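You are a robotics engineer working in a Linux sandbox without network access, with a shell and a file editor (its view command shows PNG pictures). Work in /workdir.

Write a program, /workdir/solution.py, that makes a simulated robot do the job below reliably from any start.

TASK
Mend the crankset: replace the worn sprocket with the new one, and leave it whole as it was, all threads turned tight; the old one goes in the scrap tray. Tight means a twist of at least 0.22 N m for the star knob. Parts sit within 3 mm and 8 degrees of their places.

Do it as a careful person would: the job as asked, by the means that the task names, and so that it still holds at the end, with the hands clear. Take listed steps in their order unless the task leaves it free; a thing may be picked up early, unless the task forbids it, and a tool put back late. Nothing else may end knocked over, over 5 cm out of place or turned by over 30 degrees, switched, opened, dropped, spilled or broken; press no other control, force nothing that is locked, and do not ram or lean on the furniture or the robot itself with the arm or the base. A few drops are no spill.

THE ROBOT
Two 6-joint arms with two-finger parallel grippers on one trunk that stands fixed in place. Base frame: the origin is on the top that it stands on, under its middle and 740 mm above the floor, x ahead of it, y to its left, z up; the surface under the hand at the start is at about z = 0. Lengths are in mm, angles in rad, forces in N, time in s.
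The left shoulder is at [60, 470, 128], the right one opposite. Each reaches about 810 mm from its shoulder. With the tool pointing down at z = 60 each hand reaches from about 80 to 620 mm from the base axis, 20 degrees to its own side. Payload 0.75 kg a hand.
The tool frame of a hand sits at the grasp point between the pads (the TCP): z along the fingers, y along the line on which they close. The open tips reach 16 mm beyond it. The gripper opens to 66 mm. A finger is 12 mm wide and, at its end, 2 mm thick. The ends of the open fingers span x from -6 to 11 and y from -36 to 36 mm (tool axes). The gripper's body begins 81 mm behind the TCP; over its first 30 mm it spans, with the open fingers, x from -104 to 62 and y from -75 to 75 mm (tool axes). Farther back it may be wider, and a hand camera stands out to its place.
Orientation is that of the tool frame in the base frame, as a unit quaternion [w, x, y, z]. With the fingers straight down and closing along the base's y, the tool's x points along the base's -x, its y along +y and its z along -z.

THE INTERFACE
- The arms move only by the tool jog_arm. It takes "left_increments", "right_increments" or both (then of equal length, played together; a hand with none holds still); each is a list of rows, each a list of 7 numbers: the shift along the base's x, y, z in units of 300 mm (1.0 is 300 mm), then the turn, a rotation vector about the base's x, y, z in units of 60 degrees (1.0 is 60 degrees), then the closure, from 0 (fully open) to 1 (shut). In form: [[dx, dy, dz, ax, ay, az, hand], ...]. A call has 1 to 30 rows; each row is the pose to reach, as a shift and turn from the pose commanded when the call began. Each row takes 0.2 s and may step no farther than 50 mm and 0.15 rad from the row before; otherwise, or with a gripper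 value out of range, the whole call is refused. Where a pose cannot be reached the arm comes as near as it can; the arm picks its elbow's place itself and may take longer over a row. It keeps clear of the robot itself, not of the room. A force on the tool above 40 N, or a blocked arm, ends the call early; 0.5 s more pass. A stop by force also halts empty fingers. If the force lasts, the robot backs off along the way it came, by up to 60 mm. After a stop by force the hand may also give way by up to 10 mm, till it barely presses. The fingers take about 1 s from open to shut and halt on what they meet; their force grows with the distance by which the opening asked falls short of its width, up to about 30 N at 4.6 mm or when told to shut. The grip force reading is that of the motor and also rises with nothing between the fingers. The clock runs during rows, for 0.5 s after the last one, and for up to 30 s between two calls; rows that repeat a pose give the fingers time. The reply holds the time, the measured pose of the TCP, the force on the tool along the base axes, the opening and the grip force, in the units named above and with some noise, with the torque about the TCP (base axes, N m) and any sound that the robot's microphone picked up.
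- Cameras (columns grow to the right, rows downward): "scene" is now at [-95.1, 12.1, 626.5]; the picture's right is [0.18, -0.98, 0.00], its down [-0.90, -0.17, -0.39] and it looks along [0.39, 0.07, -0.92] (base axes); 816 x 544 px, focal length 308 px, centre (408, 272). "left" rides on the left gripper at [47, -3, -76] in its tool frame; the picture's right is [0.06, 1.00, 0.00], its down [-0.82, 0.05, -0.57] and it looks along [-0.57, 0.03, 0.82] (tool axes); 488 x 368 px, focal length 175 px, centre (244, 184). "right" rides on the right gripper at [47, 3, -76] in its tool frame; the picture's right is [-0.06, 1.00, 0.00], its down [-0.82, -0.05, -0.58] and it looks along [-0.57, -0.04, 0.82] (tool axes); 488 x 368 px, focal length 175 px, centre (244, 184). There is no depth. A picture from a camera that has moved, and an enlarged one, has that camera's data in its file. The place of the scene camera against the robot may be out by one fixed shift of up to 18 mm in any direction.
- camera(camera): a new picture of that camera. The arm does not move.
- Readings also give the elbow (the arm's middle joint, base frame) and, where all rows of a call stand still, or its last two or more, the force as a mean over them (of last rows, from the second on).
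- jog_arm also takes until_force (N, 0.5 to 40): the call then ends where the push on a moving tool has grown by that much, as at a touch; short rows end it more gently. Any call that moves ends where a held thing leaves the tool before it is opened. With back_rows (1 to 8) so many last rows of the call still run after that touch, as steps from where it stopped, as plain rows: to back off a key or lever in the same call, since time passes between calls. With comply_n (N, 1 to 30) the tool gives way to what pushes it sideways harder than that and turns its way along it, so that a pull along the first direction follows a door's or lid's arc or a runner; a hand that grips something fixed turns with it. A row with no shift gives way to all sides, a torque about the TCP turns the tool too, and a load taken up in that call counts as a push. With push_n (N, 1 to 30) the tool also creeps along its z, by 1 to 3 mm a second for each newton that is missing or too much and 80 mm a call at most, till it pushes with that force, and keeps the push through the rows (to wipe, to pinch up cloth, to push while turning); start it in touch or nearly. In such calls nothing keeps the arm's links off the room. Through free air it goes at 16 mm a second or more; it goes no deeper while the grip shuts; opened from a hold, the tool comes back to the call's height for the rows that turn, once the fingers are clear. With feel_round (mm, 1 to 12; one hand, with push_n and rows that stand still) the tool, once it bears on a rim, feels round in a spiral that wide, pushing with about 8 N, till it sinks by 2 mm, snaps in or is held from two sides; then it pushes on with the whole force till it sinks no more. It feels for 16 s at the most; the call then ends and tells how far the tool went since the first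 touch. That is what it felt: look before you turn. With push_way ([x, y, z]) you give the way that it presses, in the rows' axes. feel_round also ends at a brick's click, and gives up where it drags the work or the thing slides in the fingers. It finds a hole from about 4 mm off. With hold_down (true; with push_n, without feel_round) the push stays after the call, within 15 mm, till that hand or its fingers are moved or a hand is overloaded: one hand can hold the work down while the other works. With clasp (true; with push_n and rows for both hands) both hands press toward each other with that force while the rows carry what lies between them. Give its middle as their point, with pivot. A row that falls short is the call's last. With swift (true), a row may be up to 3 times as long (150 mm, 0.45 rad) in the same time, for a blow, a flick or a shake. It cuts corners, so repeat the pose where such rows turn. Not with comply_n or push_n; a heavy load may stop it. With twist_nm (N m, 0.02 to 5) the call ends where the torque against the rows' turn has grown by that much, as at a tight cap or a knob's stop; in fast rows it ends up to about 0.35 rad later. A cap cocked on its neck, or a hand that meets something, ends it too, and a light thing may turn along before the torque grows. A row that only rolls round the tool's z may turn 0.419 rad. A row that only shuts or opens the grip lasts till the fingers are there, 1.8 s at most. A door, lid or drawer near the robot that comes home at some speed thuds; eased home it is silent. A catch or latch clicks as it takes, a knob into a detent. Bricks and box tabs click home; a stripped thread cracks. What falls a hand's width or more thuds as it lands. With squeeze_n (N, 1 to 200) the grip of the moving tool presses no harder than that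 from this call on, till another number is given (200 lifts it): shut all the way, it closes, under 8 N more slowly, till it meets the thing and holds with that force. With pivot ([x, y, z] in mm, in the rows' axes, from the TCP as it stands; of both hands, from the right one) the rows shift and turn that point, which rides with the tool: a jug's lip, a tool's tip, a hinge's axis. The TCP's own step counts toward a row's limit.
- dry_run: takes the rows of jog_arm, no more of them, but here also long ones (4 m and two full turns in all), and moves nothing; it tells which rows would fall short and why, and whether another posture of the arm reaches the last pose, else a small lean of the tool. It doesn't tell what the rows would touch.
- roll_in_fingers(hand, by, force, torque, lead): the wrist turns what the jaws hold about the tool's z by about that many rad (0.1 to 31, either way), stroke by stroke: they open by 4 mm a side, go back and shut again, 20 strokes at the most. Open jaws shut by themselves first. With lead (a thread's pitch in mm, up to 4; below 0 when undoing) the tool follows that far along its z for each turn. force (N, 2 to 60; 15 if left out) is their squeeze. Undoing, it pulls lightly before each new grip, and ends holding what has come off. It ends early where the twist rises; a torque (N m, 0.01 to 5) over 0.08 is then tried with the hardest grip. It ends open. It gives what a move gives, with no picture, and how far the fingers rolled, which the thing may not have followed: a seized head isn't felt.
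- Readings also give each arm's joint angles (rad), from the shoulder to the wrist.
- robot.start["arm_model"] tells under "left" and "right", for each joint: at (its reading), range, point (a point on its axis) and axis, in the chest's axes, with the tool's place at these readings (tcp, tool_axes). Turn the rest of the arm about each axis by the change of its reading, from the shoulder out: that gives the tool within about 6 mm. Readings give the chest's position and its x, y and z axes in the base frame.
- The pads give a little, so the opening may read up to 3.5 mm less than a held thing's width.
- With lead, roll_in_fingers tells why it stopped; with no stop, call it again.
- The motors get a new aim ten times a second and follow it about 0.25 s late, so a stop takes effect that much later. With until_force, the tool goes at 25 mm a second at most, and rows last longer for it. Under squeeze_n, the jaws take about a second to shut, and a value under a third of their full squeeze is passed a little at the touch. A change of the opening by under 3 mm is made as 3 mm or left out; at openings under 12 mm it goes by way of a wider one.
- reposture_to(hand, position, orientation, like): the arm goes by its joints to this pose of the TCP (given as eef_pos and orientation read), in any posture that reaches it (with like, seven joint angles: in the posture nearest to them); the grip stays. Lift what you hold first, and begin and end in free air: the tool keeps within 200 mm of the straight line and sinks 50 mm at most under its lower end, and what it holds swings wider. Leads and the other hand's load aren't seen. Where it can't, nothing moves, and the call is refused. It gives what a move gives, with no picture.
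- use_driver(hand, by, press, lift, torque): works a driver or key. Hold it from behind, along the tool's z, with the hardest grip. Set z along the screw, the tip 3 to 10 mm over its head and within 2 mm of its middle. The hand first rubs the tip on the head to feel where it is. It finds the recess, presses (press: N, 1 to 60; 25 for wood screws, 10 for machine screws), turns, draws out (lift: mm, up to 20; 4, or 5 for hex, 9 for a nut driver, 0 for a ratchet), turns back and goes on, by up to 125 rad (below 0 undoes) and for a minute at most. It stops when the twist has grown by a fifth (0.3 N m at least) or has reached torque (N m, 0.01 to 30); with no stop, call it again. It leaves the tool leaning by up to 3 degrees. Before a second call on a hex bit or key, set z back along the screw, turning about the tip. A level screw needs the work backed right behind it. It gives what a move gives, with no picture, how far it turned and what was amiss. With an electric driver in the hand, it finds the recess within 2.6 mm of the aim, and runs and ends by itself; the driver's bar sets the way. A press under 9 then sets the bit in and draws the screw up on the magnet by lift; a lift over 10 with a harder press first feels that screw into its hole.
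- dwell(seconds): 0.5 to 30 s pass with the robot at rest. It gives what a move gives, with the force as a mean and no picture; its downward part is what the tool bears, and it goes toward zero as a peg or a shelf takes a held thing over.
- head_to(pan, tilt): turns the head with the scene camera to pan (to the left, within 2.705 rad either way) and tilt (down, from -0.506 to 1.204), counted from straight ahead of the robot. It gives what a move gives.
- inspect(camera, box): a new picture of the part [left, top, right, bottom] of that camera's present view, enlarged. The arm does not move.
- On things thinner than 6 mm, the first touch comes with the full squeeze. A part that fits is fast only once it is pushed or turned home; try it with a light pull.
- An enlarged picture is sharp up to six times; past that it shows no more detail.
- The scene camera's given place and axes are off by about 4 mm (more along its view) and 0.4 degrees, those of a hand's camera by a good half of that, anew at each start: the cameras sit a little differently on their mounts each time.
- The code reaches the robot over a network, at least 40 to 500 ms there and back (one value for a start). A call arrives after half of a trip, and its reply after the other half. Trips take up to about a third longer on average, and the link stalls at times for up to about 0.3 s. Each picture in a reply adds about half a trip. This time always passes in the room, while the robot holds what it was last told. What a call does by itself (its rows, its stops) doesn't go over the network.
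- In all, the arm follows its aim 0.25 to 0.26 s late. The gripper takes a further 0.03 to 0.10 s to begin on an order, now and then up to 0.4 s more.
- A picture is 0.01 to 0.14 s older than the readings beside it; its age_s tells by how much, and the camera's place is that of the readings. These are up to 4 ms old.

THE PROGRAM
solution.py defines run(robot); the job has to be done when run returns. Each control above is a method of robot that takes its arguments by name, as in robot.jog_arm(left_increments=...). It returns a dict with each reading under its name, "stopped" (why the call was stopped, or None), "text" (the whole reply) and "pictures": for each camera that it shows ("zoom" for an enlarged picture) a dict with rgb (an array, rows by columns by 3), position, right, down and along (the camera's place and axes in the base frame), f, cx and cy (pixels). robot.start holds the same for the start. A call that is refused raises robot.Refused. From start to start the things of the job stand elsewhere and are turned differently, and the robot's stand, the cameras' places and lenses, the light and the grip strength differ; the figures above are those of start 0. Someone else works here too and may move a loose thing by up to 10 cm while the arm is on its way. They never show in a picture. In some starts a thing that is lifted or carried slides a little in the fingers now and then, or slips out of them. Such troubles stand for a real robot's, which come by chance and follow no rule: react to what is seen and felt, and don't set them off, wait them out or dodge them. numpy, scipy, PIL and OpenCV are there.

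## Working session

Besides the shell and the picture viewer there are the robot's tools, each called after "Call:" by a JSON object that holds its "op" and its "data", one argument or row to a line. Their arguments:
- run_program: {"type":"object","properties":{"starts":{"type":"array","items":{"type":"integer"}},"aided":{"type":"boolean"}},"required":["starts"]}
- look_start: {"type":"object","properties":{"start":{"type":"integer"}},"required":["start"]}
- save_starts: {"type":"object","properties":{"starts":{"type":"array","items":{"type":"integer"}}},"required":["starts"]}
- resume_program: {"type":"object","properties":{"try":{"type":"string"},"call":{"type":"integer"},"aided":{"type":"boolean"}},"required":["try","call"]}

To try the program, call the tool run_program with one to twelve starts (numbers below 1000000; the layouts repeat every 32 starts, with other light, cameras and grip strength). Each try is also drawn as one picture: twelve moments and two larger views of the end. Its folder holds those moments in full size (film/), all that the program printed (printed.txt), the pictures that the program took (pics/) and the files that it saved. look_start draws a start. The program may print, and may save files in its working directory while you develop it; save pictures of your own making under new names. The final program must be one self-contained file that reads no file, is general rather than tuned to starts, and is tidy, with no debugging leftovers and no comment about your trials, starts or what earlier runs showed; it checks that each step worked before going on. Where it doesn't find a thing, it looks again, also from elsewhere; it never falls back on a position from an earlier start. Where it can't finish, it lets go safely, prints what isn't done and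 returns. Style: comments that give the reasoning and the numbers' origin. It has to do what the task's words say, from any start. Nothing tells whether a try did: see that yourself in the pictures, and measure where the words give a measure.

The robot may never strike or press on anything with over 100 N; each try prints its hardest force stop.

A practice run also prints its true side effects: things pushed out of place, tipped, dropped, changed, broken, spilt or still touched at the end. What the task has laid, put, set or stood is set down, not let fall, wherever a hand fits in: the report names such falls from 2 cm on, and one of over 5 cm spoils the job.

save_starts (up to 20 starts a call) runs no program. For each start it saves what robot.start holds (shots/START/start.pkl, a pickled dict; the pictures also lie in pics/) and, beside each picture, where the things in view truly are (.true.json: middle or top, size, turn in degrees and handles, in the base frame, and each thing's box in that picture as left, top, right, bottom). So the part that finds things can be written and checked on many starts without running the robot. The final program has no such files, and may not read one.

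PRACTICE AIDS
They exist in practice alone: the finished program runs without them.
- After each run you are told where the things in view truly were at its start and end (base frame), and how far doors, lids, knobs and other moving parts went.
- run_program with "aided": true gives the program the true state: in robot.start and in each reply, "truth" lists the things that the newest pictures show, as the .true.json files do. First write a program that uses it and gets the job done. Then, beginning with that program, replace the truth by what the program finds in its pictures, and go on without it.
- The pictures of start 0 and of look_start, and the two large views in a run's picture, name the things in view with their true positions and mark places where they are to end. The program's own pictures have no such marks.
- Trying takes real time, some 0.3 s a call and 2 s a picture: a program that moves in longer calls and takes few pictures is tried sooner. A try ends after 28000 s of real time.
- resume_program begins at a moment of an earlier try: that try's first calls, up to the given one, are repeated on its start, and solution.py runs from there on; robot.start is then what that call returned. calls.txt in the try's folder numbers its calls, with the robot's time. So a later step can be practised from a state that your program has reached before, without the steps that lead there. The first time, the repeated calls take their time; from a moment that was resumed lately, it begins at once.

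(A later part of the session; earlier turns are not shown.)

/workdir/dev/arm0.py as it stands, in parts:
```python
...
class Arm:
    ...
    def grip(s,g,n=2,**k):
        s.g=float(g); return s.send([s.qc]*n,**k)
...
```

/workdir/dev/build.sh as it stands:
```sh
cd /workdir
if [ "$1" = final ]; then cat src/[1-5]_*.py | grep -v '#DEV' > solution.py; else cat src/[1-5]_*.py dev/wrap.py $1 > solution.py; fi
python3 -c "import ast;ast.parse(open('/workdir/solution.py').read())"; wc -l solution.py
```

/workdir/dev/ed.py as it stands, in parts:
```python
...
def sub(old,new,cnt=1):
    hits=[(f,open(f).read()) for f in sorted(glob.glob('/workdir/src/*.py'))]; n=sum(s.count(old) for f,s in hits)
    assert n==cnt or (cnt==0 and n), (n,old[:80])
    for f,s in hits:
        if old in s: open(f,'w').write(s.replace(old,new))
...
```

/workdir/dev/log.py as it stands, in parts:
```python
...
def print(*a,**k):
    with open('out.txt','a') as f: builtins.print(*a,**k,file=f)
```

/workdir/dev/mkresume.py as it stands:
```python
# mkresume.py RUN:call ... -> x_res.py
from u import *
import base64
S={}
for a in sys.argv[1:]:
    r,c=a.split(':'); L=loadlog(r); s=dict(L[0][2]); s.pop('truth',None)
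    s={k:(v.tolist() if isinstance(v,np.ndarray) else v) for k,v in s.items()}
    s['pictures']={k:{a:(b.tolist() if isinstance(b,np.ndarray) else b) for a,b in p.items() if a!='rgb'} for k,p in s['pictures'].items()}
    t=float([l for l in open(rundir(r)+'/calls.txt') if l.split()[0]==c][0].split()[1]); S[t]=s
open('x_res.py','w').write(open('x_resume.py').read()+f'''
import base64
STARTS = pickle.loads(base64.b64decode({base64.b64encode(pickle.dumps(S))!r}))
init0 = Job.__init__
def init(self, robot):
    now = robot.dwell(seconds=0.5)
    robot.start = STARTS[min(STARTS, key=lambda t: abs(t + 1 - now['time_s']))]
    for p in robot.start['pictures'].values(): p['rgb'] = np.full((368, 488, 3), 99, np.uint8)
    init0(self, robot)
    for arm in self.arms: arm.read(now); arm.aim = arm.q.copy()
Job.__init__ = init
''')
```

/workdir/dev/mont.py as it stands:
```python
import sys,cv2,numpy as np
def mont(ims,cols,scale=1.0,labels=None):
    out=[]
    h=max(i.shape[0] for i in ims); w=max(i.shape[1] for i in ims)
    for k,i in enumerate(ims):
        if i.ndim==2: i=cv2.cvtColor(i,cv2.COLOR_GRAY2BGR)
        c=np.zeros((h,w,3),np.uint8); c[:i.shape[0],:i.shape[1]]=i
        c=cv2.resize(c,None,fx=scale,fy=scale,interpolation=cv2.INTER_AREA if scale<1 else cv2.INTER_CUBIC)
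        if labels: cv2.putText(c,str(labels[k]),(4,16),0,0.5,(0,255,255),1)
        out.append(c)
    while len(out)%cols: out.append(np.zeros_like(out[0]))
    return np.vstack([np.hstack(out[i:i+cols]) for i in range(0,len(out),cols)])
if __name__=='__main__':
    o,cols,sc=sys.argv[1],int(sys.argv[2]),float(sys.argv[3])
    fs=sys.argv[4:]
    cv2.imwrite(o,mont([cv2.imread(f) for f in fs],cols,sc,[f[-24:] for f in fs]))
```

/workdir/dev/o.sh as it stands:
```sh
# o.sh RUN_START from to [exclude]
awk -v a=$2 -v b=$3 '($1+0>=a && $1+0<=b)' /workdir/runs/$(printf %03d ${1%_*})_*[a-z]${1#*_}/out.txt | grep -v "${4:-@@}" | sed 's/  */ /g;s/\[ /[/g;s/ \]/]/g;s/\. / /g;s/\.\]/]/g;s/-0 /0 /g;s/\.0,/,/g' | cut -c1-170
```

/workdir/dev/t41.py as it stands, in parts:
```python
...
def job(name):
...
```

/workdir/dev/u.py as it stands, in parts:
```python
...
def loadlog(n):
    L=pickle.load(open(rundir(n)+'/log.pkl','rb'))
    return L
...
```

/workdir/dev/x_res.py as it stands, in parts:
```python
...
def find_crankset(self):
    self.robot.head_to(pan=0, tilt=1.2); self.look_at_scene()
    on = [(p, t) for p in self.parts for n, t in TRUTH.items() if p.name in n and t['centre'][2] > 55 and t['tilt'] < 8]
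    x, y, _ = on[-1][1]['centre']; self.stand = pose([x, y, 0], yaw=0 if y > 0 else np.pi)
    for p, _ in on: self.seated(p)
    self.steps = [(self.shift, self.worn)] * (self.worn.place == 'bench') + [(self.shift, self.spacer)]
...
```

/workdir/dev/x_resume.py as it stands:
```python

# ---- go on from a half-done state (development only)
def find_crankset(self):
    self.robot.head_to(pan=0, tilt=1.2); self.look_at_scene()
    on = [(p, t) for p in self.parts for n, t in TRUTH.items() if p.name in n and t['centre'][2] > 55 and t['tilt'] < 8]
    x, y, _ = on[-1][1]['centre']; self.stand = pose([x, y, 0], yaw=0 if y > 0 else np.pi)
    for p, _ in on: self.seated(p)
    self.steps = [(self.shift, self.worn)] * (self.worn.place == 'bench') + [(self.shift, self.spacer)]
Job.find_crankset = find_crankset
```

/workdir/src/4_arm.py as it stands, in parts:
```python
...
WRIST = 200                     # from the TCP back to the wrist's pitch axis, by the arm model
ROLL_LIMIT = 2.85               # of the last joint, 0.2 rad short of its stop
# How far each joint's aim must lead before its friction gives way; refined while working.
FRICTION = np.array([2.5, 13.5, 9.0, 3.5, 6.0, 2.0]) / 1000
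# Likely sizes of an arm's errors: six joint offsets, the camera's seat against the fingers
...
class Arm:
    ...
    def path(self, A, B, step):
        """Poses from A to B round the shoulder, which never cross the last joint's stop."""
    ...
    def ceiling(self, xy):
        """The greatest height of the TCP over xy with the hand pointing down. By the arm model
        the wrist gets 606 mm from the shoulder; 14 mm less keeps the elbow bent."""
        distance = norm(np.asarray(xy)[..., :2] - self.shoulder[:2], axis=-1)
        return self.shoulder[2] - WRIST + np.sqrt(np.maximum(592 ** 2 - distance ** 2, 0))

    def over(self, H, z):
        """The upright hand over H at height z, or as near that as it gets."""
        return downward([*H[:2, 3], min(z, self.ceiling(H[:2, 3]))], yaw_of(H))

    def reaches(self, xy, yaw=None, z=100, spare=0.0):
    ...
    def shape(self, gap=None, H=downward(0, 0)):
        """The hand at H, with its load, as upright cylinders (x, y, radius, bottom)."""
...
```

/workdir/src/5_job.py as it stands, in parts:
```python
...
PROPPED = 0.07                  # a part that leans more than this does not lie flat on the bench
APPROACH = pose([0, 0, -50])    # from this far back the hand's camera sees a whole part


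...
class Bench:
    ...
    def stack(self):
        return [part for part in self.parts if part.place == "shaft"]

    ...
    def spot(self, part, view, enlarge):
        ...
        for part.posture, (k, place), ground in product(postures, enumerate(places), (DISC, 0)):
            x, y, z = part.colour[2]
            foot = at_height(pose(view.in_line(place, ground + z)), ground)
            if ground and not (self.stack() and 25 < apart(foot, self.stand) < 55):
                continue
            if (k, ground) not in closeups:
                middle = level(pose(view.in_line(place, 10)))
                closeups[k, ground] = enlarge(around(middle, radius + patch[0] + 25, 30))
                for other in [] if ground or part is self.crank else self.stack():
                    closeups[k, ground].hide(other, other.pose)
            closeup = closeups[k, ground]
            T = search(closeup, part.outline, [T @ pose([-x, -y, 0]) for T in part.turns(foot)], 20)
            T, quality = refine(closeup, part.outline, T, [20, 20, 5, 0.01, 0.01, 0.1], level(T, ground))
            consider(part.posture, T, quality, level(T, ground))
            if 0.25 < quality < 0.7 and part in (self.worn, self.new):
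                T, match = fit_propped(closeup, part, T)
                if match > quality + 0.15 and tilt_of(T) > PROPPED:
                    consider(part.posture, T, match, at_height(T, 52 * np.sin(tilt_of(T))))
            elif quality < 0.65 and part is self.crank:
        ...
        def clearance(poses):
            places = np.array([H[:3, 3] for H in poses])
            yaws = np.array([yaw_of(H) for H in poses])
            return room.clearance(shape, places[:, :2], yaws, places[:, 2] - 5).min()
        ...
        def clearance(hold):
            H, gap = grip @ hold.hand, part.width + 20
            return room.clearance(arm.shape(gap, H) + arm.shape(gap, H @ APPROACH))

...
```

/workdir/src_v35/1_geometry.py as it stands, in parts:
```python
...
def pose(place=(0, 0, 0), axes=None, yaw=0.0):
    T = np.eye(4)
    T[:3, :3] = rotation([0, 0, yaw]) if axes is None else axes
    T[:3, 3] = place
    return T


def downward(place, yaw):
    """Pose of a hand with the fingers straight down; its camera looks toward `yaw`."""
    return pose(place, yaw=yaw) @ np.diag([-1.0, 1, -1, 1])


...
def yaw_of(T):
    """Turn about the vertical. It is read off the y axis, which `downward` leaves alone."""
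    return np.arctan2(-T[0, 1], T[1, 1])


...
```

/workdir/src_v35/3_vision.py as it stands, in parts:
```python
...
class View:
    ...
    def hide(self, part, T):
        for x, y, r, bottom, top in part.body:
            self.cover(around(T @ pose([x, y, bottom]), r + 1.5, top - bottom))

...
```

Call:
{"op": "resume_program", "data": {
  "try": "036_start8",
  "call": 207,
  "aided": true
}}

```text
start 8: the program ran to its end; ended at 762 s after 174 calls; force stops 0; side effects: none; picture: runs/043_start8/film.png
truly, at the start (base frame, mm): new sprocket middle [149.0, -34.0, 11.0], turned -82.0 degrees; shaft spacer middle [150.0, -240.0, 80.0], turned -90.0 degrees; crank arm middle [102.0, -240.0, 122.0], turned -180.0 degrees; star knob middle [150.0, -240.0, 119.0], turned -90.0 degrees; worn sprocket middle [150.0, -240.0, 61.0], turned -90.0 degrees; scrap tray top [130.0, 160.0, 4.0], turned -90.0 degrees
truly, at the end (base frame, mm): new sprocket middle [319.0, -264.0, 11.0], turned -14.0 degrees; shaft spacer middle [133.0, -121.0, 9.0], turned 0.0 degrees; crank arm middle [293.0, -386.0, 32.0], turned 150.0 degrees; star knob middle [31.0, -151.0, 14.0], turned -91.0 degrees; worn sprocket middle [150.0, -240.0, 61.0], turned -90.0 degrees; scrap tray top [130.0, 160.0, 4.0], turned -90.0 degrees; sealed grease tub middle [520.0, -520.0, 30.0], turned -103.0 degrees
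The new sprocket is on, the star knob is tight and the worn one is in the tray.
calls 175 time 761.5 cpu 72
```

Call:
{"op": "resume_program", "data": {
  "try": "036_start10",
  "call": 289,
  "aided": true
}}

```text
start 10: the program ran to its end; ended at 529 s after 3 calls; force stops 0; side effects: cd worn was dropped, not set down; picture: runs/044_start10/film.png
truly, at the start (base frame, mm): new sprocket middle [159.0, 72.0, 11.0], turned 16.0 degrees; shaft spacer middle [50.0, 240.0, 80.0], turned 90.0 degrees; crank arm middle [98.0, 240.0, 122.0], turned 0.0 degrees; star knob middle [50.0, 240.0, 119.0], turned 90.0 degrees; worn sprocket middle [50.0, 240.0, 61.0], turned 90.0 degrees; scrap tray top [70.0, -160.0, 4.0], turned 90.0 degrees
truly, at the end (base frame, mm): new sprocket middle [159.0, 72.0, 11.0], turned 16.0 degrees; shaft spacer middle [66.0, 127.0, 9.0], turned 8.0 degrees; crank arm middle [-48.0, 155.0, 32.0], turned -30.0 degrees; star knob middle [-90.0, 287.0, 14.0], turned 103.0 degrees; worn sprocket middle [100.0, 96.0, 30.0], turned 89.0 degrees; scrap tray top [70.0, -160.0, 4.0], turned 90.0 degrees
Stopped: list index out of range. Not done: remove the star knob; remove the crank; remove the spacer; remove the worn sprocket; fit the new sprocket; fit the spacer; fit the crank; fit the star knob; scrap the worn sprocket.
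calls 4 time 528.4 cpu 0
```

```bash
cd /workdir/dev && cat > t42.py <<'EOF'
from t41 import *
for name,xy,yaw in (('36_14',(-34,68),47),('36_2',(74,55),-82),('36_8',(240,-43),-92)):
    J,v=job(name); arm=J.main
    for p in (J.crank,J.knob,J.new): p.place='hand'
    sp=J.spacer; sp.place='bench'; sp.posture=sp.postures[1]; sp.pose=pose([*xy,0],yaw=np.radians(yaw))
    room=J.room(without=sp); grip=sp.pose@pose(sp.grip); print(name)
    for h in sp.holds[4:]:
        X=H=grip@h.hand; c=[room.clearance([c]).round() for c in arm.shape(46,H)]
        if min(c)>-25: print(h.cost,np.int32(c))
EOF
python3 t42.py
```

```text
Traceback (most recent call last):
  File "/workdir/dev/t42.py", line 3, in <module>
    J,v=job(name); arm=J.main
        ~~~^^^^^^
  File "/workdir/dev/t41.py", line 8, in job
    J=Job(r); lines=[l.replace('[',' ').replace(']',' ').split() for l in open(rundir(name)+'/out.txt')]
  File "<string>", line 2064, in init
AttributeError: 'R' object has no attribute 'dwell'
```

```bash
cd /workdir && bash dev/build.sh && cd dev && python3 t42.py; python3 - <<'EOF'
from u import *
import collections
L=loadlog('41_14')
for t,n in collections.Counter(e[2]['text'][:200] for e in L if e[0]=='dry_run').most_common(5): print(n,t)
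EOF
bash o.sh 41_14 0 40 "reach\|calib\|sight" | grep -i "spacer\|grasp" | head -12; bash o.sh 43_8 20 200 "reach\|lower\|travel\|spot \|aim" | cut -c1-130 | head -30
```

```text
2049 solution.py
36_14
27.0 [ 10   3  54  47  23  36  46   5  22   3  23  -2  53 -15  51]
34.0 [23 18 51 42 46 31 16  3 18  4 23  2 35 -4 44]
27.0 [ 10  57  -2 -24  23  36  46  22   5  23   3  45  -7  56 -23]
34.0 [ 23  64  22   4  46  31  16  18   3  23   4  53  -2  49 -11]
36_2
20 [ 22   4  71 106  22  22  54  45  18  66  38  67  35  74  29]
27.0 [ 40  22  97 130  56  74  91  41  16  44  16  73  44  61  44]
34.0 [ 56  47 115 103  88 124 161  38  14  44  16  50  26  60  57]
20 [ 22  77  -2 -15  22  22  54  18  45  38  66  26  60  17  64]
27.0 [40 97 21 -2 56 74 91 16 41 16 44 35 65 35 59]
34.0 [ 56 112  50  27  88 124 161  14  38  16  44  41  73  51  59]
36_8
34.0 [ 20  77  14 -13  56  63  28   5   7   8  11  10  13  16  22]
20 [-19 -22  38  74 -19 -19 -19  13  11   8   5   7   1   1  -5]
27.0 [  2 -19  65  81  20  41  59  10   8  11   5  16  10  19  10]
34.0 [20  8 83 45 56 63 28  7  5 11  8 22 16 31 25]
9 right hand would fall short: row 15, 16, 17, 18, 19, 20, 21 (row 15: the arm would meet the robot's body; short by 30.0 mm and 0.0 rad; no clear posture reaches the last pose from here; it does with t
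5 left hand would fall short: row 18, 19, 20 (row 18: the arm would meet the robot's body; short by 6.0 mm and 0.0 rad; another posture of the arm reaches the last pose)
2 left hand would fall short: row 20 (row 20: the arm would meet the robot's body; short by 111.0 mm and 1.763 rad; another posture of the arm reaches the last pose)
2 every row is in reach
1 left hand would fall short: row 20 (row 20: the arm would meet the robot's body; short by 111.0 mm and 1.78 rad; another posture of the arm reaches the last pose)
8 spot spacer 0 [-47.3 76.2 0.9] 45.0 0.41
9 spot spacer 0 [-121.9 382.1 -3.5] 35.0 0.29
10 spot spacer 0 [-121.1 364.3 -2.3] -1.0 0.35
11 spot spacer 0 [-107.5 -126 -2] -13.0 0.31
11 spot spacer 90 [-44.2 73.3 -0.7] -133.0 0.75
11 spot spacer 90 [-121.2 377.6 -1.5] -89.0 0.37
11 spot spacer 90 [-121.6 329.5 -2] -179.0 0.77
11 spot spacer 90 [-111.2 -127.2 0.5] 126.0 0.28
30 == shift spacer
32 grasp ODD NONE 0 0
33 grasp ODD NONE 0 0
35 spot spacer 90 [-32.1 72.6 -0.8] -133.0 0.75
25 seat [-2.6 0.3 0.9] 0.9888888888888889
26 sighting 1.0
26 calib [-0.1 -0.2 -0.3 2 0.5 0.7] [-2.6 0.3 0.9] [142.6 -238.1 -0.3] 180.0 rms 0.05
28 sighting 0.99
28 calib [0 -0.2 -0.3 2 0.8 0.7] [-2.3 0.3 0.8] [142.7 -238.6 -0.2] 179.9 rms 0.61
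30 sighting 0.97
30 calib [-0.3 0 -0.4 2.2 0.5 1.5] [-1.7 0.3 0.7] [144.8 -237.2 -0.7] -179.7 rms 0.68
32 sighting 1.0
32 calib [-0.2 0 -0.4 2.2 0.4 1.2] [-1.7 0.3 0.6] [144.4 -236.7 -1] -179.9 rms 0.7
32 == shift spacer
36 CRAMPED spacer new sprocket
36 == shift new sprocket
41 grasp 0 1 room 25.0
44 locate new sprocket [143.3 -28.3 -1.3] [-5.6 -1 -0.2 -0.4 0.2 -0.4] 0.83 T[149, -34, 11.0],-82,0
53 shut new sprocket 31.1 [0 -1 6]
59 grip new sprocket [-0.3 -0.2 0.1 -0.3 -0.2 0.5] [0.2 -0.2 19.5] 0.84 31.1 T[319, -270, 33.0],-15,1
68 locate new sprocket [317 -257.9 1.3] [-0.6 6.5 1.3 0.1 0.1 0.8] 0.87 T[319, -264, 11.0],-14,0
68 == shift spacer
74 grasp ODD 40 34 room -8.0
77 locate spacer [237.2 -42.2 -0.7] [-4.8 -3.1 0.3 -0.4 -2.9 0.3] 0.92 T[241, -44, 13.0],-180,90
79 grasp ODD 40 34 room -3.0
82 locate spacer [236.1 -42 -1] [-0.5 0.1 -0.3 -0.2 1.4 -0.1] 0.97 T[241, -44, 13.0],-180,90
92 shut spacer 17.2 [-2 -9 3]
93 ASIDE [-12 0] -4.0
100 grip spacer [0.3 2.1 -0.8 -0.1 0 -0.2] [1.3 1.8 20.5] 0.91 17.2 T[125, -99, 39.0],0,90
110 locate spacer [120.9 -93.5 -1] [-0.8 -0.3 -1 -0.7 3.2 0.2] 0.95 T[125, -99, 13.0],1,90
112 grasp ODD 40 0 room 16.0
115 locate spacer [120.5 -94.2 -2.2] [-1.1 -0.8 -1.2 -0.8 -1.1 0.1] 0.93 T[125, -99, 13.0],1,90
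127 shut spacer 24.6 [0 -3 1]
143 locate spacer [307.3 -463.1 3.5] [-0.1 -0.2 3.5 0.3 -0.4 -29] 0.94 T[304, -466, 9.0],-29,0
```

```bash
cd /workdir && cat > /tmp/e.py <<'EOF'
import sys; sys.path.insert(0,'/workdir/dev')
from ed import *
sub("""APPROACH = pose([0, 0, -50])    # from this far back the hand's camera sees a whole part
""", "")
sub("""ROLL_LIMIT = 2.85               # of the last joint, 0.2 rad short of its stop
""", """ROLL_LIMIT = 2.85               # of the last joint, 0.2 rad short of its stop
APPROACH = pose([0, 0, -50])    # from this far back the hand's camera sees a whole part
""")
sub("""        \"\"\"The upright hand over H at height z, or as near that as it gets.\"\"\"
        return downward([*H[:2, 3], min(z, self.ceiling(H[:2, 3]))], yaw_of(H))
""", """        \"\"\"The upright hand over the approach to H at height z, or as near that as it gets.\"\"\"
        xy = (H @ APPROACH)[:2, 3]
        return downward([*xy, min(z, self.ceiling(xy))], yaw_of(H))
""")
sub("""                for other in [] if ground or part is self.crank else self.stack():
                    closeups[k, ground].hide(other, other.pose)
""", """                # Their edges would mislead: a piece of the handle looks like the spacer on its side.
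                for other in [] if ground or part is self.crank else {*self.stack(), self.crank}:
                    if other.pose is not None:
                        closeups[k, ground].hide(other, other.pose)
""")
EOF
python3 /tmp/e.py; sed -i "s/    on = \[(p, t)/    TRUTH.update({t['name']: t for t in self.robot.head_to(pan=0, tilt=1.2).get('truth', []) if 'centre' in t})\n    on = [(p, t)/; s/x, y, _ = on\[-1\]\[1\]\['centre'\]/x, y, _ = on[-1][1]['centre'] if on else (50, 240, 0)/" dev/x_resume.py; cd dev; python3 mkresume.py 36_14:220 36_10:289 33_117:320 34_130:244; cd ..; bash dev/build.sh dev/x_res.py; sed -n 1,58p src/3_vision.py
```

```text
2073 solution.py
# ------------------------------------------------------------------------------ vision

class View:
    """A picture with its camera."""

    def __init__(self, picture):
        self.focal = picture["f"]
        self.centre = np.array([picture["cx"], picture["cy"]]) - 0.5
        axes = np.column_stack([picture["right"], picture["down"], picture["along"]])
        self.pose = pose(picture["position"], nearest_rotation(axes))
        # The square root evens out the grain between dark and bright areas.
        self.image = cv2.GaussianBlur(np.sqrt(np.float32(picture["rgb"]) + 4), (0, 0), 1.0)
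        self.size = np.array(self.image.shape[1::-1])
        self.open = np.pad(np.ones(self.size[::-1] - 6, np.uint8), 3)

    def pixels(self, points):
        local = (points - self.pose[:3, 3]) @ self.pose[:3, :3]
        return self.centre + self.focal * local[..., :2] / np.maximum(local[..., 2:], 1)

    def in_line(self, point, z):
        """The point at height z that shows in the same place as this one."""
        eye = self.pose[:3, 3]
        return eye + (point - eye) * (z - eye[2]) / (point[2] - eye[2])

    def colours(self, pixels):
        return cv2.remap(self.image, np.float32(pixels), None, cv2.INTER_LINEAR,
                         borderMode=cv2.BORDER_REPLICATE)

    def shows(self, pixels):
        index = np.clip(np.round(pixels), 0, self.size - 1).astype(int)
        return self.open[index[..., 1], index[..., 0]] > 0

    def cover(self, points, convex=True):
        """Leave out what lies behind these points, such as a finger."""
        corners = np.int32(np.round(self.pixels(points)))
        cv2.fillPoly(self.open, [cv2.convexHull(corners) if convex else corners], 0)

    def hide(self, part, T):
        for x, y, r, bottom, top in part.body:
            self.cover(around(T @ pose([x, y, bottom]), r + 1.5, top - bottom))

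    def keep_red(self):
        """Leave only the edges between red and grey, whose ratios of red to green are 1.7 and 1."""
        self.image = np.dstack([15 * np.clip(self.image[..., 0] / self.image[..., 1], 1.1, 1.3)] * 3)

    def project(self, outline, T):
        """The outline's visible points, with their pixels and normals in the picture."""
        edges = outline(apply(inv(T), self.pose[:3, 3]))
        edges = edges[self.shows(self.pixels(apply(T, edges[:, :3])))]
        pixels = self.pixels(apply(T, edges[:, :3]))
        along = self.pixels(apply(T, edges[:, :3] + 0.1 * edges[:, 3:])) - pixels
        along /= norm(along, axis=1, keepdims=True) + 1e-12
        return edges[:, :3], pixels, along[:, ::-1] * [1, -1]

    def box_round(self, points, most=4.0):
        """The box, in the picture's own proportions, to enlarge for these points."""
        pixels = np.clip(self.pixels(points), 0, self.size)
        low, high = pixels.min(0), pixels.max(0)
```

Call:
{"op": "resume_program", "data": {
  "try": "036_start14",
  "call": 220,
  "aided": true
}}

```text
start 14: the program ran to its end; ended at 601 s after 94 calls; force stops 0; side effects: none; picture: runs/045_start14/film.png
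truly, at the start (base frame, mm): new sprocket middle [133.0, 122.0, 11.0], turned -93.0 degrees; shaft spacer middle [0.0, 240.0, 80.0], turned 90.0 degrees; crank arm middle [48.0, 240.0, 122.0], turned 0.0 degrees; star knob middle [0.0, 240.0, 119.0], turned 90.0 degrees; worn sprocket middle [0.0, 240.0, 61.0], turned 90.0 degrees; scrap tray top [20.0, -160.0, 4.0], turned 90.0 degrees
truly, at the end (base frame, mm): new sprocket middle [133.0, 122.0, 11.0], turned -93.0 degrees; shaft spacer middle [-38.0, 68.0, 13.0], turned 138.0 degrees; crank arm middle [-114.0, 288.0, 32.0], turned 91.0 degrees; star knob middle [-109.0, 152.0, 14.0], turned 90.0 degrees; worn sprocket middle [0.0, 240.0, 61.0], turned 90.0 degrees; scrap tray top [20.0, -160.0, 4.0], turned 90.0 degrees
Stopped: the spacer could not be picked up. Not done: shift the spacer.
calls 95 time 600.5 cpu 34
```

Call:
{"op": "resume_program", "data": {
  "try": "036_start10",
  "call": 289,
  "aided": true
}}

```text
start 10: the program ran to its end; ended at 888 s after 172 calls; force stops 0; side effects: none; picture: runs/046_start10/film.png
truly, at the start (base frame, mm): new sprocket middle [159.0, 72.0, 11.0], turned 16.0 degrees; shaft spacer middle [50.0, 240.0, 80.0], turned 90.0 degrees; crank arm middle [98.0, 240.0, 122.0], turned 0.0 degrees; star knob middle [50.0, 240.0, 119.0], turned 90.0 degrees; worn sprocket middle [50.0, 240.0, 61.0], turned 90.0 degrees; scrap tray top [70.0, -160.0, 4.0], turned 90.0 degrees
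truly, at the end (base frame, mm): 
The new sprocket is on, the star knob is tight and the worn one is in the tray.
calls 173 time 887.8 cpu 88
```

Call:
{"op": "resume_program", "data": {
  "try": "033_start117",
  "call": 320,
  "aided": true
}}

```text
start 117: the program ran to its end; ended at 910 s after 188 calls; force stops 1, the hardest at 48 N; side effects: none; picture: runs/047_start117/film.png
truly, at the start (base frame, mm): new sprocket middle [15.0, -177.0, 11.0], turned -138.0 degrees; shaft spacer middle [150.0, -140.0, 80.0], turned -90.0 degrees; crank arm middle [102.0, -140.0, 122.0], turned -180.0 degrees; star knob middle [150.0, -140.0, 119.0], turned -90.0 degrees; worn sprocket middle [150.0, -140.0, 61.0], turned -90.0 degrees; scrap tray top [130.0, 260.0, 4.0], turned -90.0 degrees; sealed grease tub middle [520.0, -420.0, 30.0], turned -103.0 degrees; scrap tray middle [130.0, 260.0, 16.0], turned -90.0 degrees
truly, at the end (base frame, mm): new sprocket middle [150.0, -140.0, 61.0], turned -90.0 degrees; shaft spacer middle [77.0, -236.0, 9.0], turned 24.0 degrees; crank arm middle [206.0, -285.0, 32.0], turned -180.0 degrees; star knob middle [286.0, -365.0, 14.0], turned -74.0 degrees; worn sprocket middle [-4.0, -226.0, 11.0], turned -98.0 degrees; scrap tray top [130.0, 260.0, 4.0], turned -90.0 degrees; sealed grease tub middle [520.0, -420.0, 30.0], turned -103.0 degrees; scrap tray middle [130.0, 260.0, 16.0], turned -90.0 degrees
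The new sprocket is on, the star knob is tight and the worn one is in the tray.
calls 189 time 910.2 cpu 59
```

```bash
cd /workdir; grep -B8 -A4 STOPPED runs/047_start117/out.txt | cut -c1-220 | head -50; echo ------; tail -40 runs/045_start14/out.txt | cut -c1-220
```

```text
93     lower 5 [-1.8 -1.5  6.5 -0.2 -0.2 -0. ] [-1. -1. 14.]
94     lower 5 [ 1.6 -0.8  6.2 -0.3 -1.1  0.2] [-11.  -0.  23.]
98   locate spacer [ 314.6 -464.8   -0.6] [ 2.3 -1.5 -0.6 -2.2 -2.4 -0.1] 0.78 T[319.0, -462.0, 13.0],-30.0,90
100   grasp ODD 40 0 room 48.0
100   travel [ 296. -496.   56.] -120.0 z 67.0 2 12 12
103   locate spacer [ 315.4 -462.3   -0.8] [ 1.3  1.9 -0.2  0.1  0.6  0.6] 0.83 T[319.0, -462.0, 13.0],-30.0,90
110     reach 5 [ 0.5 -2.7 -1.6 -0.4  0.4 -0.6] [-0. -1.  2.]
117     reach 5 [-1.1 -0.4 -3.1 -1.2  0.9  0. ] [-13.  -6.  25.]
118 STOPPED stopped in row 1 (right hand): the force on the tool passed its limit at 48 N (the readings are from after the stop); the commanded pose is now the measured one [] [ 310.  -464.1   14.8] [  9.6  24.1  -5.5  3
118   shut spacer 33.9 [ 0.  2. -0.]
122   grasp ODD 40 0 room 46.0
122   travel [ 295. -470.  315.] -120.0 z 315.0 2 12 12
127 aim [-5.9  1.2  0. ] [[  1.5 -12.2   6.4  -1.2  -6.2  -2.7]
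------
59   locate spacer [-28.5  64.    0.7] [ 3.6 -8.7  0.7 -2.8 -1.4  0.7] 0.78 T[-38.0, 68.0, 13.0],138.0,90
59   grasp ODD NONE 0 0
59   travel [295. 470. 315.] -118.0 z 315.0 3 4 4
62   grasp ODD NONE 0 0
64 spot spacer 90 [-32.1  72.6  -0.5] -133.0 0.87
66   grasp ODD 20 27 room -8.0
66   travel [-45.  87.  67.] 137.0 z 318.0 3 3 3
69   locate spacer [-28.4  64.7  -0.2] [ 3.7 -8.  -0.2  0.2 -1.1  0.5] 0.92 T[-38.0, 68.0, 13.0],138.0,90
69   grasp ODD NONE 0 0
69   travel [295. 470. 315.] -118.0 z 315.0 3 9 9
72   grasp ODD NONE 0 0
74 spot spacer 90 [-32.2  72.6  -1. ] -133.0 0.78
74   grasp ODD NONE 0 0
75   grasp ODD NONE 0 0
77 spot spacer 90 [-32.1  72.7  -0.8] -133.0 0.83
79   grasp ODD 20 27 room -8.0
79   travel [-45.  87.  67.] 137.0 z 316.0 3 3 3
82   locate spacer [-28.7  64.8  -0.2] [ 3.5 -7.8 -0.2  0.4 -0.6  0.4] 0.93 T[-38.0, 68.0, 13.0],138.0,90
82   grasp ODD NONE 0 0
82   travel [295. 470. 315.] -118.0 z 315.0 3 6 6
85   grasp ODD NONE 0 0
87 spot spacer 90 [-32.1  72.7  -1.2] -133.0 0.85
89   grasp ODD 20 27 room -8.0
89   travel [-45.  88.  67.] 137.0 z 313.0 3 3 3
92   locate spacer [-28.5  64.8  -0.1] [ 3.6 -7.9 -0.1  0.5 -1.   0.7] 0.95 T[-38.0, 68.0, 13.0],138.0,90
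92 Traceback (most recent call last):
  File "solution.py", line 2002, in run
    job.work()
    ~~~~~~~~^^
  File "solution.py", line 1979, in work
    if step(part):
       ~~~~^^^^^^
  File "solution.py", line 1860, in shift
    self.pick_up(self.main, part)
    ~~~~~~~~~~~~^^^^^^^^^^^^^^^^^
  File "solution.py", line 1621, in pick_up
    raise GiveUp(f"the {part.name} could not be picked up")
<run_path>.GiveUp: the spacer could not be picked up

92   travel [295. 470. 315.] -118.0 z 315.0 3 9 9
```

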